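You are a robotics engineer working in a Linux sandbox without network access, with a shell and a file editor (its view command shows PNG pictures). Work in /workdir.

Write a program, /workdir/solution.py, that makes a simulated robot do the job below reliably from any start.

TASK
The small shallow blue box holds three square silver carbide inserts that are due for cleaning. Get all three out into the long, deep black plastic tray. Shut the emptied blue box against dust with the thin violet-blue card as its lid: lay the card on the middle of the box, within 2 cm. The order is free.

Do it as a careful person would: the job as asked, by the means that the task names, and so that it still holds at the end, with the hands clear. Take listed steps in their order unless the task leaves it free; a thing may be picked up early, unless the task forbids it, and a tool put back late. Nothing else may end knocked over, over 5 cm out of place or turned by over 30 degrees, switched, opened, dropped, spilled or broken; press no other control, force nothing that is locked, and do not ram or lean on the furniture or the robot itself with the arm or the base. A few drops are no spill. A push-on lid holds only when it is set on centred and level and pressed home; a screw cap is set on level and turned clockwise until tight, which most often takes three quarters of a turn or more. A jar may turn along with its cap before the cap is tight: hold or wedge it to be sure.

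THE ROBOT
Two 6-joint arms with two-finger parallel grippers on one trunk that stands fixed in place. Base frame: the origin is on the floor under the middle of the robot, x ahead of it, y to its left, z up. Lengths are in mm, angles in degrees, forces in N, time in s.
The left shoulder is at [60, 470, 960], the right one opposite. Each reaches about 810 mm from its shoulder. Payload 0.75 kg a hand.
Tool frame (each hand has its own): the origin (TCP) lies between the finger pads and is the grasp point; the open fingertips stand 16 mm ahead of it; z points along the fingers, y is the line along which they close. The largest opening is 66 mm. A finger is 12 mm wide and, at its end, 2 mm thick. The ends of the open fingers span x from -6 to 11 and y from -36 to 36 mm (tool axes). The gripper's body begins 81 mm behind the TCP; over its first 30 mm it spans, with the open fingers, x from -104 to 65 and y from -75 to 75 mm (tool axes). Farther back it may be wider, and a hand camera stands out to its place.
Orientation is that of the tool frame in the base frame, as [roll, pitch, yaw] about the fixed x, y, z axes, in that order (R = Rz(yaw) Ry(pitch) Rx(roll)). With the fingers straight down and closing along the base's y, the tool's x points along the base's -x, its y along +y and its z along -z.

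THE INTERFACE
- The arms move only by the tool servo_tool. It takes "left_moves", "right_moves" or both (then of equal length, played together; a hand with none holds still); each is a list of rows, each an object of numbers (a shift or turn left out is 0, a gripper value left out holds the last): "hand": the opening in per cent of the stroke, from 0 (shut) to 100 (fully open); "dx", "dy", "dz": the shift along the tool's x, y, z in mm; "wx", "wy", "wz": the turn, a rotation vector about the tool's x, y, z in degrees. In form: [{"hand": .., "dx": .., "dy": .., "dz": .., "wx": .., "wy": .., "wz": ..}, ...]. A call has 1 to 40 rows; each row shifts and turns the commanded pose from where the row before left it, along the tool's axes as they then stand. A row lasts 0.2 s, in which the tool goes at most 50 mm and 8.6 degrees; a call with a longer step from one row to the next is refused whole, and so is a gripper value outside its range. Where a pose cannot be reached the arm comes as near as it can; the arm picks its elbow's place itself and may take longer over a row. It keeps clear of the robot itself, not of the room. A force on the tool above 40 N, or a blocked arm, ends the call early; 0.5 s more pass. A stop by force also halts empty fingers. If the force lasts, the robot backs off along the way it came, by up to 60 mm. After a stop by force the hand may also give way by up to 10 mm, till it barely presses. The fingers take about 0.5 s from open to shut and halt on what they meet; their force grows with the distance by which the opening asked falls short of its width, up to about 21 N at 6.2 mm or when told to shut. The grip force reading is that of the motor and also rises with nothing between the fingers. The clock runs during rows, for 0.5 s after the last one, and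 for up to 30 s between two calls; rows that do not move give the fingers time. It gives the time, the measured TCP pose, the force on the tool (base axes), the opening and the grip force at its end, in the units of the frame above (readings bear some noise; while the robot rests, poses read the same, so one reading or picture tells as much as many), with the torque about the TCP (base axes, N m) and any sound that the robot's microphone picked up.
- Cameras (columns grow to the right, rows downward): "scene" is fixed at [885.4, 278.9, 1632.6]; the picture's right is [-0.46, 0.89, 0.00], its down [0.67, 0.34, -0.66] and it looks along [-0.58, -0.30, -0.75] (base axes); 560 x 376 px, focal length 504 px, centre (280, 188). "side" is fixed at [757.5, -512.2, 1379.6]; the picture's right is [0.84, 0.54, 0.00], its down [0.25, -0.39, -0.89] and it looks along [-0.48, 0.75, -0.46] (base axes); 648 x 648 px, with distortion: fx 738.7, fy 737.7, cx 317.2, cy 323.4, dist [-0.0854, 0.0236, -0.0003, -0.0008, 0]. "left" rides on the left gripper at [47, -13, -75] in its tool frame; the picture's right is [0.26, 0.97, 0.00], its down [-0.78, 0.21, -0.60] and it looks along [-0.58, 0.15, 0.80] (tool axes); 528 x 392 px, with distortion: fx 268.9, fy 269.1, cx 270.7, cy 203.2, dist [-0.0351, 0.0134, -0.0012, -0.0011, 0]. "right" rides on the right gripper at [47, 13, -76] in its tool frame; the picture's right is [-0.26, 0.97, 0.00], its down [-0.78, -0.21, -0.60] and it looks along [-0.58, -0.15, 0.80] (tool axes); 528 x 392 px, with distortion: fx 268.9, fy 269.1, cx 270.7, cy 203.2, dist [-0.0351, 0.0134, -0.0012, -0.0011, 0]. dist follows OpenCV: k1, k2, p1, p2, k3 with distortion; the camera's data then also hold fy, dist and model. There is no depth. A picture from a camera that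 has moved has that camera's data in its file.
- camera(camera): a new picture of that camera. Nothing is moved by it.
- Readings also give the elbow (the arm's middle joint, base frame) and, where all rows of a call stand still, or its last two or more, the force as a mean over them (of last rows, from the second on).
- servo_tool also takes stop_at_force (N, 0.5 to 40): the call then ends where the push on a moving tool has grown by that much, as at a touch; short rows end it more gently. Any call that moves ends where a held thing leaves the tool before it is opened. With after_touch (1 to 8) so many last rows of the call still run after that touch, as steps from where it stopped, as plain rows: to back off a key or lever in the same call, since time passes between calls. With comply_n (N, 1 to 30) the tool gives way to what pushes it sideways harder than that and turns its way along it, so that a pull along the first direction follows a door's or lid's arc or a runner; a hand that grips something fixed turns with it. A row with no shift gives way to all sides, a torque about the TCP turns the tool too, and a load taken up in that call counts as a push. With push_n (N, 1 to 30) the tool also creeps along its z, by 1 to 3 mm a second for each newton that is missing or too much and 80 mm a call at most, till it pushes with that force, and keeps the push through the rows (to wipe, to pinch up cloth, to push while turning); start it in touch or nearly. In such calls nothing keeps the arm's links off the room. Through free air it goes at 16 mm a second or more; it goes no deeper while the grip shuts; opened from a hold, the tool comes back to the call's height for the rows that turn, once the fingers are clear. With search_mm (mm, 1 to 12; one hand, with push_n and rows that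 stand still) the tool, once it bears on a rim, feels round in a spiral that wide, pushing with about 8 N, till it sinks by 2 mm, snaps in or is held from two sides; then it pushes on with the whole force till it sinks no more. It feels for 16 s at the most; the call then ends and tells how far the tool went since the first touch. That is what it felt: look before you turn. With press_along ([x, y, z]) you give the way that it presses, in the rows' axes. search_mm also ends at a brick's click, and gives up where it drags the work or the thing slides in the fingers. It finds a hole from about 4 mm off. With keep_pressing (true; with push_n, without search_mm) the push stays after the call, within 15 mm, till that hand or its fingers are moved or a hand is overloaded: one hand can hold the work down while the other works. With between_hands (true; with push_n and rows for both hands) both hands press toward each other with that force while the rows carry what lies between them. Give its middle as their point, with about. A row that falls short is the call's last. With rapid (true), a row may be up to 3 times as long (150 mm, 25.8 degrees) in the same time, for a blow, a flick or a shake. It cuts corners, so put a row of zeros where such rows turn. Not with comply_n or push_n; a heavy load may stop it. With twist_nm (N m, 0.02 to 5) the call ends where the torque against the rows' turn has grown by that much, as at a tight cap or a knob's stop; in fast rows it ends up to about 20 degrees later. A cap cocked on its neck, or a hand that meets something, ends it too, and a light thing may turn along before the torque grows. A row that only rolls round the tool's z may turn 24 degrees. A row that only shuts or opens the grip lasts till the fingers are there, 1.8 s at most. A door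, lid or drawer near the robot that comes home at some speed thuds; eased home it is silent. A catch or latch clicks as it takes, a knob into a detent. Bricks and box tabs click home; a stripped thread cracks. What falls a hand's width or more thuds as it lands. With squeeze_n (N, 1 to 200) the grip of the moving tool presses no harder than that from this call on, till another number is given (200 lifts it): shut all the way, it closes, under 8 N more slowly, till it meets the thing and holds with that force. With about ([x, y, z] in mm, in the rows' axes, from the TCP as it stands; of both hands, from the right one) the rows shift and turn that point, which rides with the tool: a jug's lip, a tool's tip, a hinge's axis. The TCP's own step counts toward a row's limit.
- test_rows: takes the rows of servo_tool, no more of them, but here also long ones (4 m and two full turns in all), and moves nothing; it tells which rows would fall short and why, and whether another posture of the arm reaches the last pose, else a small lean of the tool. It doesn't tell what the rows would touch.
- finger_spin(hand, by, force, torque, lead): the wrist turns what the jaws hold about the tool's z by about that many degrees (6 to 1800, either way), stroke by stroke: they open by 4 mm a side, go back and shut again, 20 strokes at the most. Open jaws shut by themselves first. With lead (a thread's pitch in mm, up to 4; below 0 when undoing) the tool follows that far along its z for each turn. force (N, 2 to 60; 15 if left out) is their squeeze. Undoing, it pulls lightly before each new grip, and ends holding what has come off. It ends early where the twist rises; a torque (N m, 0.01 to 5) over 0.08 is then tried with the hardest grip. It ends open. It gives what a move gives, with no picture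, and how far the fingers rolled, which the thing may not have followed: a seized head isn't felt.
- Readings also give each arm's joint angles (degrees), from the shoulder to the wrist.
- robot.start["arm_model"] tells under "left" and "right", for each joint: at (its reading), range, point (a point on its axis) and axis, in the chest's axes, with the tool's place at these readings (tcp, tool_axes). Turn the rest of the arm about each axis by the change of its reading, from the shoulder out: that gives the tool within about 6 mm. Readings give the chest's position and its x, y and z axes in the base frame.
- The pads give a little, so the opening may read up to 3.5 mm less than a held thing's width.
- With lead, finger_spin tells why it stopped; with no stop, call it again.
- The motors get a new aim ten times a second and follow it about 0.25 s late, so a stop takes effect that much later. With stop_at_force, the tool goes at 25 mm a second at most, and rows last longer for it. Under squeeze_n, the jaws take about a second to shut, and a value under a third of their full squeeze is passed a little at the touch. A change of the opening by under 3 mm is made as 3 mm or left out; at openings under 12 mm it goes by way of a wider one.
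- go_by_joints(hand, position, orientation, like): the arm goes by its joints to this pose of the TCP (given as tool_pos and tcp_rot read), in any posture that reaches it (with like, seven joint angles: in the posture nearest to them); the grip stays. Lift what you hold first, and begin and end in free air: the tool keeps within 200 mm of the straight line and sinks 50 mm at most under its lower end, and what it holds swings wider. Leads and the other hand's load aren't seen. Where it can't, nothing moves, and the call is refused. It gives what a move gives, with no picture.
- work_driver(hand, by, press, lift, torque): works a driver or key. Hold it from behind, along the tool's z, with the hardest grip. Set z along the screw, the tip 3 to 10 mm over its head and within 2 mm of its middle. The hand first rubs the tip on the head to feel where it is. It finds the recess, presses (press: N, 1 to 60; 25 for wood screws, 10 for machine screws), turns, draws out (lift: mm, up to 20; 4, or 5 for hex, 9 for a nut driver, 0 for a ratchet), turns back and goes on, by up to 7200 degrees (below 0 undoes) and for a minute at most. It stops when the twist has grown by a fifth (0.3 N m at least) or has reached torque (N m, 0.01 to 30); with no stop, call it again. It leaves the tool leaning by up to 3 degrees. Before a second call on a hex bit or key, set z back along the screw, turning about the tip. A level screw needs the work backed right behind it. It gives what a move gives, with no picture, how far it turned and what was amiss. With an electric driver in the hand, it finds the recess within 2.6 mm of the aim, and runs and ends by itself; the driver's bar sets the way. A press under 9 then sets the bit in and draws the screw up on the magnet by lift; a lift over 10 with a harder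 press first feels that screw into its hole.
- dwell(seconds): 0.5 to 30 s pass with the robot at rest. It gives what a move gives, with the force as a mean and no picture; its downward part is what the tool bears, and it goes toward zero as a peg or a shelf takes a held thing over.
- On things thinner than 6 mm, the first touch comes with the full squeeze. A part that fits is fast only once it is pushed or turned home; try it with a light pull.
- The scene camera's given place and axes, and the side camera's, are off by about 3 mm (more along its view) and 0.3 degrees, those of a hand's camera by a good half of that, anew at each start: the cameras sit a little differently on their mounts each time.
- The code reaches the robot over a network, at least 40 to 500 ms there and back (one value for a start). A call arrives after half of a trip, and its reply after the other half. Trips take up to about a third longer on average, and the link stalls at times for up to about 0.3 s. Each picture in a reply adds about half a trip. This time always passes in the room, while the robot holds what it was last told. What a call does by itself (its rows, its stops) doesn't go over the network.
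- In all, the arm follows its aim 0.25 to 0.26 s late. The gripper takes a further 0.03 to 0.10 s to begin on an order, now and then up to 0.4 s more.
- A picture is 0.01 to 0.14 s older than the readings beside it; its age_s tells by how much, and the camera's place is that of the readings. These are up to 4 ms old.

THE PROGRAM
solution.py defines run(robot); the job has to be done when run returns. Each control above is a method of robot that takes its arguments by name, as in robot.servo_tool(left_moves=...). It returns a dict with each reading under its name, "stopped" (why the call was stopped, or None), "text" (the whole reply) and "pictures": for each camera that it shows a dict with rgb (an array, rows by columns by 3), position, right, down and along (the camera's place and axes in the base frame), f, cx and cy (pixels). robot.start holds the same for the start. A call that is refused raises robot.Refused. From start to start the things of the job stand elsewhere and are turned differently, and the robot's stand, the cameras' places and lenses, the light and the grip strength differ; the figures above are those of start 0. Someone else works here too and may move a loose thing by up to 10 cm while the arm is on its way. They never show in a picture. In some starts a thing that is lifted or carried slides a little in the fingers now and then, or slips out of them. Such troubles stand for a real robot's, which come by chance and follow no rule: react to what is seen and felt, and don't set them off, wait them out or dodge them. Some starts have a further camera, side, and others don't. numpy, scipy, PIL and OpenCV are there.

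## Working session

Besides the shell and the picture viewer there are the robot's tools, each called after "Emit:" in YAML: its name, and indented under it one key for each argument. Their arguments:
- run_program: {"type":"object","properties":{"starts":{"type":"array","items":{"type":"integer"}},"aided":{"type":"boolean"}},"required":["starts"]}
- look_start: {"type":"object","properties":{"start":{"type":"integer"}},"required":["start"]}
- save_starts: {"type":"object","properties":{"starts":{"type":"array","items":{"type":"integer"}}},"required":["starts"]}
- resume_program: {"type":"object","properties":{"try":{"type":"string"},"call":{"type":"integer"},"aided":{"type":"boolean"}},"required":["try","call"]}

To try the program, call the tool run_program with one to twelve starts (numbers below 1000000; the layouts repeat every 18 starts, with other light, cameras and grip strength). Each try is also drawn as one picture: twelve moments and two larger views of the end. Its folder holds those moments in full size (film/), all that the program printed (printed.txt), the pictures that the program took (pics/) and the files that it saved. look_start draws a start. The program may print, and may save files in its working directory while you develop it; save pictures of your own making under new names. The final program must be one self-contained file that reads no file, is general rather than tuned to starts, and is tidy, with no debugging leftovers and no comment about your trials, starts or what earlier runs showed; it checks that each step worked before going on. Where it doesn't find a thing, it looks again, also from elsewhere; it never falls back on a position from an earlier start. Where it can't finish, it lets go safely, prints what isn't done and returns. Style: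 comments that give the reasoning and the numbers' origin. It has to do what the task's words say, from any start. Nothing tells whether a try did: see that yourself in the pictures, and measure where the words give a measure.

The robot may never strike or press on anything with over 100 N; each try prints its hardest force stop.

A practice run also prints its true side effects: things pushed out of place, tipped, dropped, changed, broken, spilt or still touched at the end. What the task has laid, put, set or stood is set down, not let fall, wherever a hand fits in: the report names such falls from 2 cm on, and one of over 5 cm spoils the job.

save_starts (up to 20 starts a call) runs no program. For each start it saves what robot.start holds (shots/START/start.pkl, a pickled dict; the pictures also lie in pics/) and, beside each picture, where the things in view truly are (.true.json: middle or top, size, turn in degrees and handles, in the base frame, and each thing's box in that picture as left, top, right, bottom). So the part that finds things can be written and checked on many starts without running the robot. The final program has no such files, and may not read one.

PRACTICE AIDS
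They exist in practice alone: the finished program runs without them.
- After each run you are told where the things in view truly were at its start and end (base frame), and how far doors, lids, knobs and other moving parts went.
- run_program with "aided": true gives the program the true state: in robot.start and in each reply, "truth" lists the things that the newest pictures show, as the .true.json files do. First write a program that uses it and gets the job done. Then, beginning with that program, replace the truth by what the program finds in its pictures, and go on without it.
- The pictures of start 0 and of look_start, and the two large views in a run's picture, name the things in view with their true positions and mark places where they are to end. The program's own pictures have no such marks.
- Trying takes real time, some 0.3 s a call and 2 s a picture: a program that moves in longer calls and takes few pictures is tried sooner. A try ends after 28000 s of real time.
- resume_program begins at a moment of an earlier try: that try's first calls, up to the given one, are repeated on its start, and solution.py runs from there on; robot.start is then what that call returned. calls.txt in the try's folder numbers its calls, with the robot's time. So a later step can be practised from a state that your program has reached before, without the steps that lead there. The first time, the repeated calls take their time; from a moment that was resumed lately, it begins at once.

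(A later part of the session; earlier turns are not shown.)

```bash
cd /workdir && cat src/c_finger.py src/d_arm.py
```

```text
# ---------------------------------------------------------------- the gripper

# Three edges of a fingertip that the hand camera sees against the work, triangulated from its
# pictures at several openings. Tool frame, with y counted outward from half the opening.
TIP_EDGES = np.array([[[7.8, 0.0, 16.0], [-2.0, 0.0, 16.0]],
                      [[-2.0, 0.0, 16.0], [-12.8, 3.0, -14.0]],
                      [[13.8, 15.2, -14.0], [7.8, 2.05, 16.0]]])
# The finger's corners at its tip, its knee and its root, in the same frame.
FINGER = np.array([[[7.8, 0, 16], [-2, 0, 16], [-2, 2, 16], [7.8, 2, 16]],
                   [[17, 4, -28], [-18, 4, -28], [-18, 21, -28], [17, 21, -28]],
                   [[27, 4, -52], [-27, 4, -52], [-27, 27, -52], [27, 27, -52]]], float)
# The finger's slide and the rail behind it, which fill the lower corners of the hand camera's pictures.
SLIDE = np.array([[22, 45, -45], [-90, 20, -60], [-90, 120, -60], [0, 120, -45]], float)

# The middle between the two fingertips' ends: the point by which the hand is steered.
TIP = np.array([2.9, 0.0, 16.0])
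TIP_HALF_WIDTH = 4.9
STROKE = 66.0
# The gripper's rail, its middle, the camera and the housing opposite, within the given envelope
# (x from -104 to 65, y within 75): x from, x to, half width, z of the underside.
BODY_PARTS = ((-25, 25, 75, -78), (-30, 30, 50, -78), (40, 65, 25, -70), (-104, -30, 22, -81))
# Points round these parts, at their undersides and 15 and 30 mm farther back.
BODY = np.vstack([np.linspace(a, b, 2 + int(np.abs(np.subtract(a, b)).max() / 6)) + (z - back) * UP - TIP
                  for (low, high, half, z), back in product(BODY_PARTS, (0, 15, 30))
                  for a, b in pairwise([(low, half, 0), (high, half, 0), (high, -half, 0), (low, -half, 0), (low, half, 0)])])


def on_finger(points, opening, side):
    """Tool-frame places of finger points, for the finger on the tool's +y (side 1) or -y (side -1)."""
    return (points + [0, opening / 2, 0]) * [1, side, 1]


@cache
def finger_points(opening):
    """Points on the fingers' surface, from TIP along the tool's axes, close enough to check clearances."""
    rings = [FINGER[0] + share * (FINGER[1] - FINGER[0]) for share in (0, 0.05, 0.15, 0.27, 0.4, 0.6, 0.8)]
    rings += [FINGER[1] + share * (FINGER[2] - FINGER[1]) for share in (0, 0.25, 0.5, 0.75, 1)]
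    rings += [FINGER[2] - [0, 0, back] for back in (8, 16)]
    rings = np.array(rings)
    finger = np.vstack([rings, (rings + np.roll(rings, 1, axis=1)) / 2]).reshape(-1, 3)
    return np.vstack([on_finger(finger, opening, -1), on_finger(finger, opening, 1)]) - TIP


def tip_edge_points(opening):
    """Points along the tip edges of both fingers, each with a second one a little farther along."""
    shares = np.linspace(0.12, 0.88, 10)[:, None]
    points, ahead = [], []
    for side in (-1, 1):
        for a, b in on_finger(TIP_EDGES, opening, side):
            points.append(a + shares * (b - a))
            ahead.append(points[-1] + 0.01 * side * (b - a))
    return np.vstack(points), np.vstack(ahead)


def calibrate(view, opening):
    """Shift and turn a view, given in the tool frame, till the fingertips lie on their edges.

    Returns the share of edge points that fit, on the finger where it is lower.
    """
    image = -view.smooth.max(2)
    points, ahead = tip_edge_points(opening)
    normals = -edge_normals(view, points, ahead)
    # The mount is known to about 2 mm, which is 6 px: first find the best shift within 15 px.
    shifts = level_grid(np.zeros(3), 15, 1).reshape(-1, 1, 3)[..., :2]
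    pixels = view.project(points) + shifts
    fall = sample(image, pixels - 2 * normals) - sample(image, pixels + 2 * normals)
    shift = shifts[np.clip(fall, -50, 50).sum(1).argmax()]
    moved = lambda x, p: (p - view.position - x[:3]) @ turn(x[3:]) + view.position
    x = np.zeros(6)
    for reach in (6, 3, 2):
        edges, height = find_edges(image, view.project(moved(x, points)) + shift, normals, reach)
        use, shift = height > 15, 0
        if use.sum() < 20:
            return 0.0
        x, error = fit_edges(lambda v: view.project(moved(v, points[use])), np.zeros(6),
                             np.array([4, 4, 4, 0.2, 0.2, 0.2]), x, edges[use], normals[use])
    view.position, view.axes = view.position + x[:3], turn(x[3:]) @ view.axes
    use[use] = error < 0.7
    return use.reshape(2, -1).mean(1).min()


# ---------------------------------------------------------------- the arms

class Pose:
    """The place of TIP, the heading of the tool's x, and a level rotation vector that tilts the hand."""

    def __init__(self, tip, yaw, tilt=(0, 0, 0)):
        self.tip, self.yaw, self.tilt = np.array(tip, float), float(yaw), np.array(tilt, float)
        self.axes = turn(self.tilt) @ np.column_stack([heading(yaw), heading(yaw - 90), -UP])

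    @classmethod
    def of(cls, tip, axes):
        axis = np.cross(-UP, axes[:, 2])
        tilt = unit(axis) * np.degrees(np.arccos(np.clip(-axes[2, 2], -1, 1)))
        x = turn(-tilt) @ axes[:, 0]
        return cls(tip, np.degrees(np.arctan2(x[1], x[0])), tilt)

    def shifted(self, by):
        return Pose(self.tip + by, self.yaw, self.tilt)

    def at_height(self, z):
        return self.shifted(UP * (z - self.tip[2]))

    def toward(self, other, share, swing):
        """The pose this share of the way to another, with a turn by `swing` in all."""
        return Pose(self.tip + share * (other.tip - self.tip), self.yaw + share * swing,
                    self.tilt + share * (other.tilt - self.tilt))

    def distance(self, other):
        return np.linalg.norm((self.tip - other.tip)[:2])

    def to_base(self, points):
        return self.tip + points @ self.axes.T


class Chain:
    """Kinematics of one arm's six turning joints, from the robot's own arm model."""

    def __init__(self, start, side):
        model = start["arm_model"][side]
        chest, frame = np.array(start["chest position"]), np.array(start["chest axes"])
        self.used = [i for i, (low, high) in enumerate(model["range"]) if high > low]
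        self.rest = np.array(model["at"])[self.used]
        self.range = np.array(model["range"])[self.used]
        self.points = np.array(model["point"])[self.used] @ frame + chest
        self.hinges = np.array(model["axis"])[self.used] @ frame
        self.tcp = np.array(model["tcp"]) @ frame + chest
        self.axes = Rotation.from_matrix((np.array(model["tool_axes"]) @ frame).T).as_matrix()
        shoulder, elbow, wrist = self.points[[1, 2, 4]]
        self.shoulder, self.hand_length = shoulder, np.linalg.norm(self.tcp - wrist)
        self.stretch = np.linalg.norm(elbow - shoulder) + np.linalg.norm(wrist - elbow)

    def forward(self, joints):
        """The TCP's place and axes, and each joint's point and axis."""
        rotation, shift, points, hinges = np.eye(3), np.zeros(3), [], []
        for point, hinge, angle in zip(self.points, self.hinges, joints - self.rest):
            points.append(rotation @ point + shift)
            hinges.append(rotation @ hinge)
            step = turn(hinge * angle)
            shift, rotation = shift + rotation @ (point - step @ point), rotation @ step
        return rotation @ self.tcp + shift, rotation @ self.axes, np.array(points), np.array(hinges)

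    def inverse(self, tcp, axes, near):
        """Joint angles for a pose, found by damped Newton steps from a posture near it."""
        joints = np.array(near, float)
        for _ in range(50):
            place, rotation, points, hinges = self.forward(joints)
            error = np.r_[tcp - place, turn_of(axes @ rotation.T)]
            if np.abs(error).max() < 0.005:
                break
            slope = np.vstack([np.radians(np.cross(hinges, place - points)).T, hinges.T])
            step = np.linalg.solve(slope.T @ slope + 1e-3 * np.eye(6), slope.T @ error)
            joints += step * min(1.0, 15 / max(np.abs(step).max(), 1e-9))
        return joints


class Arm:
    """One arm, steered in joint space so that each joint's friction can be made up for."""

    # Friction holds a joint short of its aim. These are the leads that it needs going down and going
    # up, measured with slow sweeps; each free move improves them, within 0.6 degrees.
    LEADS = np.array([(-0.12, -1.9, -0.35, -0.05, -0.25, -0.25), (0.15, 0.4, 0.25, 0.15, 0.25, 0.15)])
    # Errors that shift the fingertips by under 0.4 mm aren't worth a new aim.
    SMALL = np.array([0.04, 0.08, 0.06, 0.12, 0.1, 0.3])
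    SHOULDER = np.eye(6)[1]
    # The straighter the elbow, the more of the joints' friction shows as force; under 40 degrees that
    # alone can pass the 40 N that stop a move. This much spare reach keeps it bent by 45.
    EASY = 30.0

    def __init__(self, robot, side):
        self.robot, self.side = robot, side
        self.sign = 1 if side == "left" else -1
        self.chain = Chain(robot.start, side)
        self.lead = self.LEADS.copy()
        self.skew = np.eye(3)       # turns the read orientation into the true one
        self.levelled = False
        self.mounts = []            # (weight, place, axes) of the camera in the tool frame
        self.read(robot.start)
        self.aim = self.joints.copy()

    def read(self, reply):
        self.angles = reply[self.side + "_joint angles"]
        self.tcp = np.array(reply[self.side + "_tool_pos"], float)
        self.axes = Rotation.from_euler("xyz", reply[self.side + "_tcp_rot"], degrees=True).as_matrix()
        self.opening = reply[self.side + "_opening"]
        self.joints = self.chain.inverse(self.tcp, self.axes, np.array(self.angles)[self.chain.used])

    def pose(self):
        axes = self.skew @ self.axes
        return Pose.of(self.tcp + axes @ TIP, axes)

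    # -- what the arm can reach

    def bearing(self, point):
        return np.degrees(np.arctan2(*(point - self.chain.shoulder)[1::-1]))

    def twist(self, pose):
        """About the angle that the last joint needs: 0 with the tool's x toward the shoulder."""
        return wrap(pose.yaw - 180 - self.bearing(pose.tip), 360)

    def swing(self, start, goal):
        """The turn from one pose to another by way of the last joint's middle, which keeps it off its stops."""
        return self.twist(goal) - self.twist(start) + self.bearing(goal.tip) - self.bearing(start.tip)

    def spare(self, pose):
        """How much farther the wrist could go with the elbow still bent by 26 degrees."""
        wrist = pose.tip - pose.axes @ TIP - self.chain.hand_length * self.skew.T @ pose.axes[:, 2]
        return self.chain.stretch * np.cos(np.radians(13)) - np.linalg.norm(wrist - self.chain.shoulder)

    def joints_for(self, pose, near):
        return self.chain.inverse(pose.tip - pose.axes @ TIP, self.skew.T @ pose.axes, near)

    def reaches(self, pose):
        if self.spare(pose) < 0:
            return False
        # Start from a half-bent arm that points at the pose.
        joints = self.joints_for(pose, np.array([-self.bearing(pose.tip), 35, 65, 0, 80, self.twist(pose)]))
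        return np.all((joints > self.chain.range[:, 0] + 4) & (joints < self.chain.range[:, 1] - 4))

    def leaned(self, pose, spare):
        """The pose, with the fingers pointing outward as much as is needed to reach it with this much to spare."""
        outward = heading(self.bearing(pose.tip) - 90)
        for extra in range(50):
            tried = Pose(pose.tip, pose.yaw, pose.tilt + extra * outward)
            if self.spare(tried) >= spare:
                return tried
        raise Trouble("the %s arm can't reach (%.0f, %.0f, %.0f)" % (self.side, *pose.tip))

    def vantage(self, point, height):
        """A pose from which the camera sees a point, and 60 mm round it, just ahead of the fingertips.

        The camera goes on the side away from the shoulder, where leaning the hand for more reach
        turns its view down onto the work. 20 degrees are kept from the last joint's stop.
        """
        bearing = self.bearing(point)
        yaw = -self.sign * max(90, 20 - self.sign * bearing)
        for lean in range(0, 45, 3):
            pose = Pose(point, yaw, lean * heading(bearing - 90))
            pose = pose.shifted(pose.axes[:, 2] * height / pose.axes[2, 2] + 22 * heading(yaw))
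            if self.spare(pose) > self.EASY:
                break
        return pose

    # -- moving

    def send(self, aims, rest, opening=None, **options):
        """Play joint aims as rows of servo_tool, then stand still for `rest` rows."""
        rows = []
        tcp, axes = self.chain.forward(self.aim)[:2]
        for aim in aims:
            next_tcp, next_axes = self.chain.forward(aim)[:2]
            rotation = turn_of(axes.T @ next_axes)
            # A change of lead can make a step longer than a row may be (50 mm, 8.6 degrees).
            parts = int(max(np.linalg.norm(next_tcp - tcp) / 48, np.linalg.norm(rotation) / 8.4)) + 1
            for part in range(parts):
                shift = (axes @ turn(rotation * part / parts)).T @ (next_tcp - tcp) / parts
                rows.append(dict(zip(("dx", "dy", "dz", "wx", "wy", "wz"), map(float, np.r_[shift, rotation / parts]))))
            tcp, axes, self.aim = next_tcp, next_axes, aim
        rows += [{"dx": 0.0} for _ in range(rest)]
        if opening is not None:
            rows[0]["hand"] = float(np.clip(100 * opening / STROKE, 0, 100))
        for first in range(0, len(rows), 40):
            try:
                reply = self.robot.servo_tool(**{self.side + "_moves": rows[first:first + 40]}, **options)
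                self.read(reply)
                reason = reply["stopped"]
            except self.robot.Refused as refusal:
                reason = str(refusal)
            if reason:
                self.rebase()
                raise Trouble("a move didn't finish: " + reason)

    def rebase(self):
        """Rows count from the commanded pose, which a stop leaves unknown: command one outright."""
        tcp, axes = self.tcp + 5 * UP, self.axes
        try:
            reply = self.robot.go_by_joints(hand=self.side, position=tcp.tolist(), like=list(self.angles),
                                            orientation=Rotation.from_matrix(axes).as_euler("xyz", degrees=True).tolist())
        except self.robot.Refused:
            self.aim = self.joints.copy()
            return
        self.read(reply)
        self.aim = self.joints.copy() if reply["stopped"] else self.chain.inverse(tcp, axes, self.joints)

    def drive(self, pose, speed, opening=None, free=True):
        """One straight move, at `speed` mm/s."""
        start = self.pose()
        swing = self.swing(start, pose)
        count = 1 + int(max(np.linalg.norm(pose.tip - start.tip) / (0.2 * speed),
                            (abs(swing) + np.linalg.norm(pose.tilt - start.tilt)) / 7))
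        spare = np.clip(min(self.spare(start), self.spare(pose)) - 1, 0, self.EASY)
        wanted, aim, aims = self.joints, self.aim, []
        expected, way = self.joints.copy(), np.zeros(6, int)
        for share in np.arange(1, count + 1) / count:
            wanted = self.joints_for(self.leaned(start.toward(pose, share, swing), spare), wanted)
            moves = np.abs(wanted - expected) > self.SMALL
            way[moves] = np.sign(wanted - expected)[moves]
            expected[moves] = wanted[moves]
            aim = np.where(moves, wanted + np.where(way > 0, self.lead[1], self.lead[0]), aim)
            aims.append(aim)
        self.send(aims, 2, opening)
        # Friction explains no lag of 2 degrees beyond the leads: then the robot has changed its commanded pose.
        if np.any(np.abs(self.aim - self.joints - self.LEADS.mean(0)) > 2 + np.ptp(self.LEADS, axis=0) / 2):
            dbg('   DESYNC', self.aim - self.joints)  # DEV
            self.rebase()
        elif free:
            for joint in np.flatnonzero(way):
                self.lead[int(way[joint] > 0), joint] += 0.5 * (expected[joint] - self.joints[joint])
            self.lead = np.clip(self.lead, self.LEADS - 0.6, self.LEADS + 0.6)

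    def go(self, pose, within=5.0, speed=150.0, opening=None):
        """Move through free air till the readings put the tip this near the pose (twice that in height)."""
        for _ in range(5):
            self.drive(pose, speed, opening)
            if np.linalg.norm((self.pose().tip - pose.tip) * [1, 1, 0.5]) < within:
                break

    def grip(self, opening, **options):
        self.send([], 4, opening, **options)

    def ease(self):
        """Take the load off the tip after a touch; friction keeps the shoulder where it is."""
        self.send([self.aim + min(self.joints[1] + 0.3 - self.aim[1], 0) * self.SHOULDER], 2)

    def lower(self, floor, depth):
        """Let the tip down from just above `floor` till it bears lightly, or is `depth` below that.

        The force reading is mostly friction, so the touch is told from the tip's staying behind.
        Only the shoulder turns: the other joints stay put, and with them the tip's place. Going
        down it mostly lags under 0.6 degrees, so 0.9 without the tip sinking is a touch of a few
        newtons. Stretched out it can stick for 1 degree: a touch well above the floor must bear more.
        """
        level, shoulder = self.pose().tip[2], self.joints[1]
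        per_mm = np.degrees(1 / np.linalg.norm((self.tcp - self.chain.shoulder)[:2]))
        # Where no touch is wanted (a depth below 0), the first step stops short and the others are finer.
        stride = 2.0 if depth > 0 else 0.8
        step = shoulder + 0.2 + per_mm * max(level - floor + 3 * min(depth, 0), 0) - self.aim[1]
        for _ in range(25):
            self.send([self.aim + step * self.SHOULDER], 2)
            step, z = stride * per_mm, self.pose().tip[2]
            dbg('      lower z-floor %.1f' % (z - floor), self.pose().tip[:2], 'lag %.2f %.2f' % (self.aim[1] - shoulder, self.aim[1] - self.joints[1]))  # DEV
            if z < floor - depth:
                break
            if z < level - 0.7:
                level, shoulder = z, self.joints[1]
            elif self.aim[1] - shoulder > (0.9 if z < floor + 2.5 else 1.7):
                return True
        return False

    # -- the hand camera

    def look(self, empty=True):
        """A picture from the hand camera, placed by the calibrated mount and the known skew."""
        view = View(self.robot.camera(camera=self.side)["pictures"][self.side])
        view.position, view.axes = self.axes.T @ (view.position - self.tcp), self.axes.T @ view.axes
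        if empty and self.opening > 18:
            share = calibrate(view, self.opening)
            if share > 0.5:
                # A wide opening measures the camera's distance best.
                self.mounts.append(((share * self.opening) ** 2, view.position, view.axes))
        if self.mounts:
            weights, places, axes = zip(*self.mounts)
            view.position = np.average(places, 0, weights)
            view.axes = Rotation.from_matrix(axes).mean(weights).as_matrix()
        for side in (-1, 1):
            finger = on_finger(FINGER, self.opening, side)
            view.hide(np.vstack(finger[:2]), 1)
            view.hide(np.vstack([*finger[1:], on_finger(SLIDE, self.opening, side)]), 2)
        axes = self.skew @ self.axes
        view.position, view.axes = self.tcp + axes @ view.position, axes @ view.axes
        return view

    def level_by(self, view, thing):
        """Fit a thing in this arm's view, and take from a good fit the hand's true tilt.

        The readings are up to 6 degrees off at first; later that changes by about a degree with the posture.
        """
        spread = 0.7 if self.levelled else 4.0
        fitted, correction = refine(view, thing, self.tcp, height=8.0, tilt=spread)
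        dbg('    fit', fitted, '%.2f/%.2f' % (thing.score, fitted.score), turn_of(correction @ self.skew))  # DEV
        if fitted.score < GOOD_FIT or np.linalg.norm(turn_of(correction)) > 3 + 2 * spread:
            return Thing(thing.kind, thing.foot, thing.yaw)
        self.skew, self.levelled = correction @ self.skew, True
        view.position, view.axes = self.tcp + correction @ (view.position - self.tcp), correction @ view.axes
        return fitted

    def hide_in(self, view):
        """Mark this arm, as a row of 80 mm cubes and the gripper's hull, as covering part of a fixed camera's picture."""
        points = self.chain.forward(self.joints)[2]
        cube = 40 * np.array(np.meshgrid(*[(-1, 1)] * 3)).reshape(3, -1).T
        for a, b in zip(points[[0, 2, 4]], points[[2, 4, 5]]):
            for centre in np.linspace(a, b, 10):
                view.hide(centre + cube, 1)
        view.hide(self.pose().to_base(np.vstack([finger_points(self.opening), BODY, BODY - 40 * UP])), 3)
```

```bash
cd /workdir && cat src/e_plan.py; sed -n 1,260p src/f_job.py
```

```text
# ---------------------------------------------------------------- planning

# Room that the gripper should keep from each thing: its measuring error and the arm's, together.
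MARGIN = {TRAY: 6.0, BOX: 3.0, CARD: 3.0, INSERT: 3.5}
LEANS = range(-35, 36, 5)
# The least distance between the middles of two inserts in the tray: half a width and half a diagonal.
APART = 18.0


class Hold:
    """How the hand stands to a thing, its fingertips down on the level of the thing's underside.

    It is turned from the thing's length, leaned about the closing line (so that both fingers still
    reach the floor), rolled about the tool's x, shifted along the tool's x and y, and perhaps raised.
    """

    def __init__(self, opening, turned, lean, roll=0.0, shift=(0.0, 0.0), cost=0.0, raised=0.0):
        self.opening, self.turned, self.lean, self.roll, self.shift = opening, turned, lean, roll, shift
        self.raised, self.cost = raised, cost + 0.003 * lean ** 2
        self.shortfall, self.blocker = 0.0, None

    def pose(self, thing):
        yaw = thing.yaw + self.turned
        x, y = heading(yaw), heading(yaw - 90)
        rise = TIP_HALF_WIDTH * abs(np.sin(np.radians(self.lean))) + self.opening / 2 * abs(np.sin(np.radians(self.roll)))
        return Pose(thing.foot + self.shift[0] * x + self.shift[1] * y + (rise + self.raised) * UP, yaw, self.lean * y + self.roll * x)

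    def __repr__(self):  # DEV
        return 'hold(op %g turn %g lean %g roll %g shift %s up %g cost %.1f short %.1f %s)' % (self.opening, self.turned, self.lean, self.roll, np.round(self.shift, 1), self.raised, self.cost, self.shortfall, self.blocker and self.blocker.kind.name)  # DEV


def clearance(pose, points, thing, walls_only=False):
    """Least distance from a thing to points that ride with the hand; below 0, how deep they are in it.

    Fingers that reach into the box or the tray must stay within its walls. The gripper's body may
    stand out over them, and there only the walls themselves count.
    """
    points = pose.to_base(points)
    beside = thing.outside(points)
    if thing.kind in (BOX, TRAY) and thing.outside(pose.tip) < 0:
        beside = np.maximum(beside, -beside - WALL) if walls_only else -beside - WALL
        if walls_only:
            # A wall could slip between the points, which are 6 mm apart: one so near it has to be above it.
            beside[beside < 3] = -np.inf
    above = points[:, 2] - thing.foot[2] - thing.kind.height
    return np.where((beside > 0) & (above > 0), np.hypot(beside, above), np.maximum(beside, above)).min()


def best_hold(arm, thing, holds, obstacles):
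    """The cheapest hold that the arm reaches, missing room costing the most. None if it reaches none."""
    best, twist = None, arm.twist(arm.pose())
    for hold in sorted(holds, key=lambda hold: hold.cost):
        if best and hold.cost > best.cost:
            break
        pose = hold.pose(thing)
        # The hand comes down from above, where it is farther from the shoulder.
        spare = arm.spare(pose.shifted(50 * UP))
        # A nearly straight elbow is to be avoided, and a long turn of the wrist is a detour.
        hold.cost += 0.004 * max(arm.EASY - spare, 0) ** 2 + 0.01 * abs(arm.twist(pose) - twist)
        if spare < 0 or (best and hold.cost > best.cost):
            continue
        for other in obstacles:
            missing = MARGIN[other.kind] - clearance(pose, finger_points(hold.opening), other)
            if other.kind is TRAY:
                # The body passes over the rim, where a sideways error costs only about half as much room.
                missing = max(missing, MARGIN[TRAY] / 2 - clearance(pose, BODY, other, walls_only=True))
            hold.cost += max(missing, 0) + 0.4 * max(missing, 0) ** 2
            if missing > hold.shortfall:
                hold.shortfall, hold.blocker = missing, other
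        if (not best or hold.cost < best.cost) and arm.reaches(pose):
            best = hold
    return best


def insert_holds():
    """Ways to pinch an insert: by two sides, with 4 mm beside each finger. A tight spot may call for 2.5, or for its corners."""
    for gap, turned, lean, roll, shift in product((4, 2.5), np.arange(0, 360, 22.5), LEANS, (0, 3, -3), (0, 2, -2, 4, -4)):
        span = INSERT.width * np.abs(heading(turned)).sum()
        cost = 0.12 * shift ** 2 + 0.6 * (4 - gap) + 0.3 * abs(roll) + 0.5 * (span - INSERT.width)
        # A leaned finger bears with its lower corner, about 1 mm from its middle for each 7 degrees.
        yield Hold(round(span + 2 * gap), turned, lean, roll, (shift + lean / 7, 0), cost)


def drop_holds(taken, here, lean_now):
    """Ways to reach the tray's floor, not far from `here` and clear of the `taken` places along it.

    For more reach the hand may also roll, about where it passes the rim. Where it doesn't fit in
    even so, it stops 8 mm above the floor.
    """
    rolls = (0, 7, -7, 14, -14, 20, -20)
    for along, turned, lean, roll, side, raised in product(range(-95, 96, 5), (0, 180), LEANS, rolls, (0, 5, -5), (0, 8)):
        gap = min((abs(along - place) for place in taken), default=np.inf)
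        if gap > APART:
            shift = (along if turned == 0 else -along, side - (TRAY.height - WALL) * np.tan(np.radians(roll)))
            # At the lean at which it was taken, the insert lands flat.
            cost = 0.008 * abs(along - here) + 0.05 * abs(side) + 0.04 * abs(lean - lean_now) + 0.008 * roll ** 2
            yield Hold(INSERT.width + 7, turned, lean, roll, shift, cost + 0.02 * max(32 - gap, 0) ** 2 + 0.7 * raised, raised)


def card_holds(lean, opening):
    """The card is too long for the jaws, so it is taken across its width, at its middle."""
    return [Hold(opening, turned, lean, shift=(lean / 10, 0)) for turned in (0, 180)]


def low_route(arm, start, goal, points, tray):
    """Poses that carry these points (tool axes) from start to goal at low height, round the tray.

    None if no way with one corner keeps clear.
    """
    def room(a, b):
        swing = arm.swing(a, b)
        shares = np.linspace(0, 1, 2 + int((a.distance(b) + abs(swing)) / 15))
        return min(clearance(a.toward(b, share, swing), points, tray) for share in shares)

    needed = min(12.0, room(start, start) - 1, room(goal, goal) - 1)
    middle = (start.tip + goal.tip) / 2
    corners = [Pose(tip, goal.yaw, goal.tilt) for tip in level_grid(middle, 120, 15).reshape(-1, 3)]
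    corners.sort(key=lambda corner: corner.distance(start) + corner.distance(goal))
    return next(([corner, goal] for corner in corners if min(room(start, corner), room(corner, goal)) >= needed), None)


# ---------------------------------------------------------------- the job

INSERTS = 3
# The middle and the reach of the part of the bench that the arms can work on. The height is a first
# guess only: the hand camera measures it, and the fingers feel for it.
BENCH, BENCH_REACH = np.array([450.0, 0.0, 880.0]), 380.0
# The fingertips cross the bench this high: the tray is 69 mm tall and nothing near it over 76.
TRAVEL = 92.0
# Things are lifted this high, 15 mm over the box's rim.
LIFT = BOX.height + 15
# A firm hold on a few grams of carbide; the card is squeezed no harder than its weight needs.
SQUEEZE = {INSERT: 12.0, CARD: 8.0}
# How much wider than its width a held thing may read: an insert's diagonal; for the card, less than the box.
ASKEW = {INSERT: 7.0, CARD: 3.5}
# The task allows the card 20 mm from the box's middle; 8 are left for the measuring error. So near
# the middle, its centre of mass is within the walls that carry it, and it can only lie flat.
LID_WITHIN = 12.0
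# The box may be slid this far in all to make room: nothing may end 50 mm out of place.
BOX_PLAY = 40.0


class Job:
    def __init__(self, robot):
        self.robot = robot
        self.arms = [Arm(robot, "left"), Arm(robot, "right")]
        self.arm = None         # the arm at work; the places below are as its camera sees them
        self.things = {}        # box, tray and card by their kinds
        self.tray_seen_by = None    # the arm whose camera last measured the tray
        self.card_home = None   # where the card last lay free on the bench
        self.box_slid = 0.0     # how far the box has been slid
        self.in_box = INSERTS   # how many inserts were last seen in the box
        self.in_tray = []       # inserts seen in the tray, in the tray's own axes
        self.spots = []         # how far along the tray inserts were set down
        self.held = None        # the thing in the fingers, at the place from which it was taken
        self.hold = None        # and how it was taken

    box = property(lambda self: self.things[BOX])
    tray = property(lambda self: self.things[TRAY])
    card = property(lambda self: self.things[CARD])
    bench = property(lambda self: self.box.foot[2] if BOX in self.things else BENCH[2])

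    # -- arms

    def rise(self):
        """Straight up to the travelling height."""
        pose = self.arm.pose()
        if pose.tip[2] < self.bench + TRAVEL - 10:
            self.arm.go(pose.at_height(self.bench + TRAVEL), 8, 80)

    def park(self):
        """Both hands high beside their own shoulders, clear of the work and of the fixed cameras' view."""
        if self.arm:
            self.rise()
        for arm in self.arms:
            pose = Pose(arm.chain.shoulder + [200, -90 * arm.sign, 160], 180)
            if arm.pose().distance(pose) > 30:
                arm.go(pose, 20, 200, STROKE)

    def arm_for(self, *things):
        """The arm whose shoulder is nearest to all of these things; the one at work may be 20 mm farther."""
        def way(arm, thing):
            # Either end of the tray will do.
            ends = (-70, 70) if thing.kind is TRAY else (0,)
            return min(np.linalg.norm(thing.to_base([end, 0, 0]) - arm.chain.shoulder) for end in ends)

        return min(self.arms, key=lambda arm: max(way(arm, thing) for thing in things) - 20 * (arm is self.arm))

    def use(self, arm):
        if arm is not self.arm:
            self.park()
            self.arm = arm

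    def look_from(self, point, height=100.0):
        """Take the open, empty hand over a point and look at it."""
        self.rise()
        self.arm.go(self.arm.vantage(np.r_[point[:2], self.bench], height), opening=STROKE)
        return self.arm.look()

    # -- finding things

    def fixed_views(self):
        views = []
        for name in ("scene", "side"):
            if name in self.robot.start["pictures"]:
                views.append(View(self.robot.camera(camera=name)["pictures"][name]))
                for arm in self.arms:
                    arm.hide_in(views[-1])
        return views

    def survey(self, *kinds, doubted=None):
        """Find things to about a centimetre with the fixed cameras or, where these fail or are doubted, with the hands'."""
        self.park()
        views = self.fixed_views()
        for kind in kinds:
            thing = locate(views, Thing(kind, BENCH, 0), BENCH_REACH)
            dbg('survey', thing, round(thing.score, 2))  # DEV
            if thing.score < (0.45 if kind is TRAY else 0.2) or kind is doubted:
                thing = self.search(kind, thing)
            known = self.things.get(kind, thing)
            # A thing that is about where it was keeps its finer measurement.
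            if kind not in self.things or kind is doubted or not thing.agrees_with(known):
                self.things[kind] = thing.turned_like(known)
                if kind is TRAY:
                    self.tray_seen_by = None

    def search(self, kind, hint):
        """Look for a thing from high over the bench, first where a hint of it showed."""
        points = [hint.foot] if hint.score > 0.05 else []
        points += [BENCH + [x, y, 0] for y in (200, 50, -100, -250) for x in (-100, 70)]
        working = self.arm
        try:
            for point in points:
                self.use(self.arms[int(point[1] < 0)])
                thing = locate([self.look_from(point, 180)], Thing(kind, point, 0), 200)
                dbg('search', thing, round(thing.score, 2))  # DEV
                if thing.score > 0.45:
                    return thing
            raise Trouble("the %s is nowhere to be seen" % kind.name)
        finally:
            self.park()
            self.arm = working

    def over_box(self, card, margin=0.0):
        """Whether the card's outline reaches over the box's, or to within a margin of it."""
        return self.box.outside(card.to_base(CARD.rim)).min() < margin

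    def measure(self, view, kind, reach, swing=90):
        """Measure the box or the card in a hand view, near where it was. True if it is there."""
        for other in (TRAY, CARD):
            if other is not kind:
                view.hide(self.things[other].corners(), 2)
        rough = locate([view], self.things[kind], reach, swing)
        if rough.score < 0.03:
            return False
        if kind is CARD and self.over_box(rough, 10):
            # At the box the card may lie aslant, so there it can't serve to level the hand.
            fitted, _ = refine(view, rough, rough.foot, height=12.0, tilt=2.0, ground=BOX)
            dbg('    at box', fitted, '%.2f/%.2f' % (rough.score, fitted.score), turn_of(_))  # DEV
        else:
            fitted = self.arm.level_by(view, rough)
        if fitted.score < GOOD_FIT:
            return False
        self.things[kind] = fitted.turned_like(self.things[kind])
        return True

    def visit(self, kind):
        """Measure the box or the card from right above it, wherever it has got to. Returns the view."""
        for attempt in range(4):
            before = self.things[kind]
            view = self.look_from(before.foot)
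            if not self.measure(view, kind, 130):
                # The tray and the card may be what hides it.
                self.survey(*dict.fromkeys((TRAY, CARD, kind)), doubted=kind if attempt == 2 else None)
            elif self.things[kind].distance(before) < 25:
                return view
        raise Trouble("the hand camera can't make out the %s" % kind.name)

    def measure_tray(self, view):
        """Measure the tray in a view from above it. True if it is about where it was."""
        fitted = fit_tray(view, self.tray.at_height(self.bench), self.arm.tcp)
        dbg('    tray', fitted, '%.2f' % fitted.score, 'wrong %.2f' % contradicted(view, fitted))  # DEV
        if fitted.score < 0.5 or contradicted(view, fitted) > 0.15:
            return False
        self.things[TRAY], self.tray_seen_by = fitted, self.arm
        return True

    def inserts_in_tray(self, view):
        """Add the inserts that a view shows in the tray to the known ones; returns those in view."""
        found = find_inserts(view, self.tray, self.tray.foot + WALL * UP, TRAY.length / 2)
        places, unmatched = [self.tray.to_own(insert.foot) for insert in found], self.in_tray
        for place in places:
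            # From one view to the next a place may differ by over 10 mm; none must be counted twice.
            unmatched = sorted(unmatched, key=lambda old: np.linalg.norm(old - place))
            if unmatched and np.linalg.norm(unmatched[0] - place) < APART + 4:
                unmatched.pop(0)
        self.in_tray = places + unmatched
        dbg('    in tray', found, len(self.in_tray))  # DEV
        return found

    def visit_tray(self, along=None):
        """Measure the tray from above a point this far along it; by default, the point nearest to the box."""
        for attempt in range(4):
            where = np.clip(self.tray.to_own(self.box.foot)[0], -60, 60) if along is None else along
            view = self.look_from(self.tray.to_base([where, 0, 0]), 130 + 15 * attempt)
            if self.measure_tray(view):
                return self.inserts_in_tray(view)
            self.survey(TRAY, doubted=TRAY if attempt == 2 else None)
        raise Trouble("the hand camera can't make out the tray")

    def count_in_tray(self):
        """Count the inserts in the tray anew: over where they were set and, while any is missing, from end to end."""
        self.in_tray = []
        for along in [np.mean(self.spots or [0]), 70, -70]:
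            if self.missing():
                self.visit_tray(along)

    def missing(self):
        return self.in_box + len(self.in_tray) < INSERTS

    # -- taking and setting down

    def take(self, thing, hold, see, depth=4.0):
        """Pinch a thing by its edges and lift it; `see` measures it anew at each stage.

        The fingertips go down till they bear on the thing's floor, or are `depth` below it.
        """
        dbg('take', thing, hold)  # DEV
        self.rise()
        self.arm.go(hold.pose(thing).at_height(self.bench + TRAVEL))
        # At 30 mm the tip is above the box's walls; at 7 it is above inserts and card.
        for height, within in ((30, 2.0), (7, 1.2)):
            for _ in range(3):
                self.arm.go(hold.pose(thing).shifted(height * UP), within, 70, hold.opening)
                thing = see(thing)
                dbg('  hover', height, 'err', self.arm.pose().tip - hold.pose(thing).tip)  # DEV
                if self.arm.pose().distance(hold.pose(thing)) < 1.5 * within:
                    break
        self.arm.lower(hold.pose(thing).tip[2], depth)
        pose = hold.pose(see(thing))
        off = (self.arm.pose().tip - pose.tip) @ Pose(pose.tip, pose.yaw).axes
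        dbg('  down: off', off, 'tilt', self.arm.pose().tilt - pose.tilt)  # DEV
        if abs(off[1]) > (hold.opening - thing.kind.width) / 2 + 0.5 or abs(off[0]) > 0.3 * thing.kind.length:
            raise Trouble("the fingers came down beside the %s" % thing.kind.name)
        self.arm.grip(0, squeeze_n=SQUEEZE[thing.kind])
        self.held, self.hold = thing, hold
        dbg('  grip', self.arm.opening)  # DEV
        self.check_hold()
        self.arm.go(self.arm.pose().at_height(self.bench + LIFT), 5, 40)
        self.check_hold()

    def holding(self):
        """The pads give, so a held thing reads up to 3.5 mm under its width."""
        return self.held is not None and -4.5 < self.arm.opening - self.held.kind.width < ASKEW[self.held.kind]

    def check_hold(self):
        if not self.holding():
            raise Trouble("the %s isn't in the fingers" % self.held.kind.name)

    def let_go(self):
        """Open by 3.5 mm beside each finger, and rise."""
        self.arm.grip(max(self.arm.opening, self.held.kind.width) + 7)
        self.held = None
        self.arm.go(self.arm.pose().shifted(20 * UP), 5, 40)
        self.rise()

    def set_down(self, floor):
        """Lower the held thing till it bears, within 8 mm of the expected height, and let go."""
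        if not self.arm.lower(floor, 8):
            raise Trouble("found nothing to set the %s on" % self.held.kind.name)
        self.arm.ease()
        self.check_hold()
        self.let_go()

    def make_room(self, thing, blocker, distance, see, obstacles):
        """Slide a thing away from what is in the gripper's way, with the fingertips resting on it."""
        if thing.kind is BOX:
            distance = min(distance, BOX_PLAY - self.box_slid)
        outward = unit(np.array([np.subtract(*blocker.outside(thing.foot + [step, -step])) for step in np.eye(3)]))
```

```bash
cd /workdir && sed -n 260,620p src/f_job.py
```

```text
        outward = unit(np.array([np.subtract(*blocker.outside(thing.foot + [step, -step])) for step in np.eye(3)]))
        away = outward * (1 if blocker.outside(thing.foot) > 0 else -1)
        top = UP * (WALL if thing.kind is BOX else thing.kind.height)
        sides = (0,) if thing.kind is INSERT else (0, 14, -14)
        holds = [Hold(0, turned, lean, shift=(0, side), cost=0.05 * abs(side))
                 for turned, lean, side in product((0, 90, 180, 270), LEANS, sides)]
        hold = best_hold(self.arm, thing.shifted(top), holds, obstacles)
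        dbg('make room', thing, blocker, away * distance, hold)  # DEV
        if hold is None or hold.shortfall > 4 or distance < 3:
            raise Trouble("no room for the fingers at the %s" % thing.kind.name)
        self.rise()
        self.arm.go(hold.pose(thing).at_height(self.bench + TRAVEL), opening=hold.opening)
        self.arm.go(hold.pose(thing).shifted(top + 28 * UP), 3, 70)
        thing = see(thing)
        self.arm.go(hold.pose(thing).shifted(top + 7 * UP), 2, 70)
        self.arm.lower(hold.pose(thing).tip[2] + top[2], 4)
        self.box_slid += distance * (thing.kind is BOX)
        # Aiming 5 mm too deep keeps a few newtons on the tips.
        self.arm.drive(self.arm.pose().shifted(away * distance - 5 * UP), 20, free=False)
        self.arm.go(self.arm.pose().shifted(25 * UP), 5, 40)

    def see_flat(self, thing):
        """The box or the card measured anew from close by."""
        if not self.measure(self.arm.look(), thing.kind, 12, 6):
            raise Trouble("the %s is no longer under the hand" % thing.kind.name)
        return self.things[thing.kind]

    # -- the inserts

    def inserts_on(self, view, ground, middle, reach):
        """The inserts round a middle in the box or, with ground None, on the bench."""
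        if ground is BOX:
            return find_inserts(view, self.box, np.r_[middle[:2], self.bench + WALL], reach)
        for thing in self.things.values():
            view.hide(thing.corners(), 4)
        return find_inserts(view, None, np.r_[middle[:2], self.bench], reach)

    def inserts_in_box(self):
        """Look into the box. Each arm has its own errors, so the tray beside it must be measured by the same arm."""
        view = self.visit(BOX)
        if self.tray_seen_by is not self.arm:
            self.visit_tray()
            view = self.visit(BOX)
        found = self.inserts_on(view, BOX, self.box.foot, BOX.length / 2)
        self.in_box = len(found)
        return found

    def strays(self):
        """Look for an insert that has slipped onto the bench, round the box and the tray."""
        for x, y in ((0, 0), (-90, 0), (90, 0), (0, 90), (0, -90), (-90, 90), (90, 90), (-90, -90), (90, -90)):
            point = self.box.to_base([x, y, 0])
            for insert in self.inserts_on(self.look_from(point, 120), None, point, 90):
                # The room round it is judged best from one and the same picture.
                view = self.look_from(insert.foot)
                self.measure_tray(view)
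                self.measure(view, BOX, 15, 6)
                found = self.inserts_on(view, None, insert.foot, 30)
                if found:
                    return found
        return []

    def take_insert(self, inserts, ground):
        """Take whichever of the inserts has the most room round it."""
        plans = []
        for insert in inserts:
            obstacles = [other for other in inserts if other is not insert] + list(self.things.values())
            hold = best_hold(self.arm, insert, insert_holds(), obstacles)
            if hold:
                plans.append((hold, insert, obstacles))
        if not plans:
            raise Trouble("no insert is within reach")
        hold, insert, obstacles = min(plans, key=lambda plan: plan[0].cost)

        def see(before):
            view, place = self.arm.look(), self.box.to_own(before.foot)
            box_shows = self.measure(view, BOX, 12, 6)
            if ground is BOX and not box_shows:
                raise Trouble("the box is no longer under the hand")
            expected = Thing(INSERT, self.box.to_base(place), before.yaw)
            for other in self.inserts_on(view, ground, expected.foot, 30):
                if other.distance(expected) < 8:
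                    return other.turned_like(expected)
            # On the bench, the box's wall or the hand's shadow may hide it: then the box tells its place.
            if ground is None and box_shows:
                return expected
            raise Trouble("the insert is no longer under the hand")

        if hold.shortfall <= (3 if ground is BOX else 1.5):
            self.take(insert, hold, see)
        elif ground is BOX and hold.blocker.kind is TRAY:
            self.make_room(self.box, self.tray, hold.shortfall + 8, self.see_flat, obstacles + [insert])
        elif ground is None and self.box.outside(insert.foot) < 25:
            self.make_room(self.box, insert, hold.shortfall + 10, self.see_flat, obstacles + [insert])
        else:
            self.make_room(insert, hold.blocker, hold.shortfall + 6, see, obstacles)

    def over_free_spot(self):
        """Carry the held insert over a spot of the tray's floor that is seen to be free; returns the hold for it."""
        self.rise()
        for _ in range(4):
            taken = self.spots + [place[0] for place in self.in_tray]
            holds = drop_holds(taken, self.tray.to_own(self.arm.pose().tip)[0], self.hold.lean)
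            hold = best_hold(self.arm, self.tray.shifted(WALL * UP), holds, [self.tray])
            dbg('drop', hold, hold and hold.pose(self.tray).tip)  # DEV
            if hold is None or hold.shortfall > MARGIN[TRAY]:
                raise Trouble("no free spot in the tray is within reach")
            self.arm.go(hold.pose(self.tray).at_height(self.bench + TRAVEL), 4, 100)
            self.check_hold()
            view = self.arm.look(empty=False)
            view.hide(Thing(INSERT, self.arm.pose().tip, self.arm.pose().yaw).corners(), 12)
            # Where too little of the rim shows to measure it, it will do that all cameras see the tray in its place.
            if not self.measure_tray(view):
                seen = locate([view] + self.fixed_views(), self.tray, 140).turned_like(self.tray)
                dbg('    relocated', seen, round(seen.score, 2))  # DEV
                if seen.distance(self.tray) > ROUGH / 2 or not seen.agrees_with(self.tray):
                    self.things[TRAY], self.tray_seen_by = seen, None
                    continue
            spot = hold.pose(self.tray.shifted(WALL * UP))
            if all(np.linalg.norm((insert.foot - spot.tip)[:2]) > APART - 1 for insert in self.inserts_in_tray(view)):
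                if self.arm.pose().distance(spot) < 15:
                    return hold
        raise Trouble("the tray isn't under the hand")

    def put_in_tray(self):
        """Set the held insert down on the tray's floor."""
        hold = self.over_free_spot()
        spot = hold.pose(self.tray.shifted(WALL * UP))
        self.spots.append(self.tray.to_own(spot.tip)[0])
        # Centre the hand while it is still above the rim, and again halfway down.
        for height in (TRAVEL - 10 - hold.raised, 40, 10):
            if height < 50 or self.arm.pose().distance(spot) > 3:
                self.arm.go(spot.shifted(height * UP), 3, 70)
        self.check_hold()
        if hold.raised:
            self.arm.lower(spot.tip[2], 0)
            self.let_go()
        else:
            self.set_down(spot.tip[2])
        if not any(np.linalg.norm((insert.foot - spot.tip)[:2]) < 16 for insert in self.visit_tray(self.spots[-1])):
            raise Trouble("the insert doesn't show where it was set down")

    def move_an_insert(self):
        """Bring one more insert into the tray. True when there is none left to bring."""
        arm = self.arm_for(self.box, self.tray)
        if self.holding() and arm is not self.arm:
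            self.put_back()
        if not self.holding():
            self.use(arm)
            inserts, ground = self.inserts_in_box(), BOX
            # One that has slipped may lie in the tray, where the next mustn't be set on it, or on the bench.
            if self.missing() or not inserts:
                self.count_in_tray()
            if self.missing() and not inserts:
                inserts, ground = self.strays(), None
            if not inserts:
                return True
            self.take_insert(inserts, ground)
        if self.holding():
            self.put_in_tray()
        return False

    # -- the card

    def lid(self):
        """The card as it is to lie."""
        return Thing(CARD, self.box.foot + BOX.height * UP, self.box.yaw)

    def handover(self):
        """A place 15 mm off the box's end, where one arm can leave the card for the other."""
        side = np.sign(self.box.to_own(self.card_home.foot)[0])
        return Thing(CARD, self.box.to_base([side * ((BOX.length + CARD.length) / 2 + 15), 0, 0]), self.box.yaw)

    def laying_hold(self, goal, lean):
        return best_hold(self.arm, goal, card_holds(lean, CARD.width + 7), [self.tray])

    def plan_card(self, goal):
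        """Holds for taking the card and for laying it on a goal, of equal lean so that it arrives level.

        None if the arm doesn't reach both.
        """
        obstacles = [self.tray] if self.over_box(self.card) else [self.tray, self.box]
        plans = [(best_hold(self.arm, self.card, card_holds(lean, 64), obstacles), self.laying_hold(goal, lean))
                 for lean in LEANS]
        return min(filter(all, plans), key=lambda plan: plan[0].cost + plan[1].cost, default=None)

    def card_pose(self, view, goal):
        """The hand's pose that puts the held card on a goal, by where the card now sits in the fingers."""
        now = self.arm.pose()
        level = turn(self.hold.lean * heading(now.yaw - 90) - now.tilt)
        view.position, view.axes = now.tip + level @ (view.position - now.tip), level @ view.axes
        guess = Thing(CARD, np.zeros(3), now.yaw)
        guess = guess.shifted(now.tip - Hold(0, 0, self.hold.lean, shift=self.hold.shift).pose(guess).tip)
        card, correction = refine(view, locate([view], guess, 20, 6), now.tip, height=3.0, tilt=6.0, reaches=(24, 12, 6, 3))
        dbg('    in hand', card, round(card.score, 2), 'vs', guess, turn_of(correction))  # DEV
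        if card.score < 0.5:
            card, correction = guess, np.eye(3)
        swing = turn(UP * wrap(goal.yaw - card.yaw, CARD.period))
        return Pose.of(goal.foot + swing @ (now.tip - card.foot), swing @ correction @ level @ now.axes)

    def carry_card(self, goal):
        """Carry the held card over a goal, low and round the tray so that a slip does no harm."""
        hold = self.laying_hold(goal, self.hold.lean)
        if hold is None:
            raise Trouble("the card's place is out of reach")
        start, end = self.arm.pose(), hold.pose(goal)
        card = (self.held.corners() - self.hold.pose(self.held).tip) @ self.hold.pose(self.held).axes
        points = np.vstack([finger_points(self.arm.opening), BODY, card])
        low, high = self.bench + LIFT, self.bench + TRAVEL
        route = low_route(self.arm, start.at_height(low), end.at_height(low), points, self.tray)
        dbg('route', route and [pose.tip for pose in route], hold)  # DEV
        for pose in route or [start.at_height(high), end.at_height(high), end.at_height(low)]:
            self.arm.go(pose, 6, 80)
            self.things[CARD] = Thing(CARD, np.r_[pose.tip[:2], self.bench], pose.yaw)
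            self.check_hold()

    def check_box_below(self):
        """The held card hides a box that is right below it, so blue in any camera's view tells of a move."""
        views = [self.arm.look(empty=False)] + self.fixed_views()
        for view in views:
            view.hide(self.card.at_height(self.arm.pose().tip[2]).corners(), 2)
        box = locate(views, self.box, 130)
        dbg('    box below', box, round(box.score, 2))  # DEV
        if box.score > 0.12 and box.distance(self.box) > ROUGH:
            self.things[BOX] = box
            raise Trouble("the box has been moved")

    def lay_card(self, goal):
        """Lay the held card down on a goal that it is right above."""
        for gap in (14, 7):
            pose = self.card_pose(self.arm.look(empty=False), goal)
            self.arm.go(pose.shifted(gap * UP), 1.5, 50)
            dbg('  lid err', self.arm.pose().tip - pose.tip, pose.tilt)  # DEV
            self.check_hold()
        self.set_down(pose.tip[2])
        self.things[CARD] = goal

    def lid_sits(self, view):
        """Whether the card lies on the middle of the box: it is at the rim's height, and no blue shows far from it."""
        view.hide(self.card.corners(), 1)
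        self.things[BOX] = locate([view], self.box, 40, 6)
        dbg('lid', self.card, self.box, round(self.box.score, 2))  # DEV
        return (self.card.distance(self.box) < LID_WITHIN and abs(wrap(self.card.yaw - self.box.yaw, 180)) < 10
                and self.card.foot[2] > self.bench + BOX.height / 2)

    def move_card(self, goal):
        """Bring the card to a goal or, where the gripper has no room for that, first make room."""
        if not self.plan_card(goal):
            goal = self.handover()
        plan = self.plan_card(goal)
        dbg('card plan', plan)  # DEV
        if plan is None:
            raise Trouble("the arm doesn't reach both the card and its place")
        taking, laying = plan
        shutting, obstacles = self.over_box(goal), [self.tray, self.box]
        if shutting and laying.shortfall > 2:
            return self.make_room(self.box, self.tray, laying.shortfall + 5, self.see_flat, obstacles)
        if self.over_box(self.card):
            self.card_home = goal
            # The box is wider than the card, so here the fingertips must stop above its rim.
            self.take(self.card, taking, self.see_flat, depth=-2.5)
        elif taking.shortfall > 2:
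            return self.make_room(self.card, taking.blocker, taking.shortfall + 6, self.see_flat, obstacles)
        else:
            self.take(self.card, taking, self.see_flat)
        self.carry_card(goal)
        if shutting:
            self.check_box_below()
        self.lay_card(goal)

    def shut_box(self):
        """One more step toward the card's lying on the box. True when it is seen to lie there."""
        self.free_hand()
        self.use(self.arm_for(self.box, self.card))
        if not self.plan_card(self.lid()):
            self.use(self.arm_for(self.card))
        view = self.visit(CARD)
        if self.over_box(self.card):
            if self.lid_sits(view):
                return True
            # The box can be measured only with the card off it again.
            self.move_card(self.card_home)
            return False
        if not self.over_box(self.card, 10):
            self.card_home = self.card
        if self.inserts_in_box():
            raise Trouble("the box isn't empty")
        self.move_card(self.lid())
        return False

    # -- the whole

    def put_back(self):
        """Set the held thing down where it came from."""
        if self.held.kind is CARD:
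            self.carry_card(self.card_home)
            return self.lay_card(self.card_home)
        pose = self.hold.pose(self.held)
        self.rise()
        for stage in (pose.at_height(self.bench + TRAVEL), pose.shifted(30 * UP), pose.shifted(8 * UP)):
            self.arm.go(stage, 3, 70)
        self.set_down(pose.tip[2])

    def repeat(self, step, most):
        """Run a step till it says that all is done. Each run looks afresh, so a trouble only costs a turn."""
        for _ in range(most):
            try:
                if self.held and not self.holding():
                    self.let_go()
                if step():
                    return True
            except Trouble as trouble:
                print("Trying again:", trouble)
        return False

    def find_all(self):
        self.survey(TRAY, BOX, CARD)
        self.card_home = self.card
        return True

    def free_hand(self):
        if self.holding():
            self.put_back()
        return True

    def withdraw(self):
        self.park()
        return True

    def do(self):
        """Returns what isn't done."""
        if not self.repeat(self.find_all, 2):
            return ["nothing is done: the box, the tray and the card weren't all found"]
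        undone = []
        self.repeat(self.move_an_insert, 20)
        self.repeat(self.free_hand, 2)
        if self.in_box or len(self.in_tray) < INSERTS:
            undone.append("only %d of the %d inserts were seen in the tray" % (len(self.in_tray), INSERTS))
        if self.in_box or not self.repeat(self.shut_box, 14):
            undone.append("the box isn't seen to be shut with the card")
        self.repeat(self.free_hand, 2)
        if not self.repeat(self.withdraw, 3):
            undone.append("the hands aren't clear of the work")
        return undone


def run(robot):
    undone = Job(robot).do()
    for item in undone:
        print("Not done:", item)
    if not undone:
        print("The inserts lie in the tray and the card lies on the box.")
```

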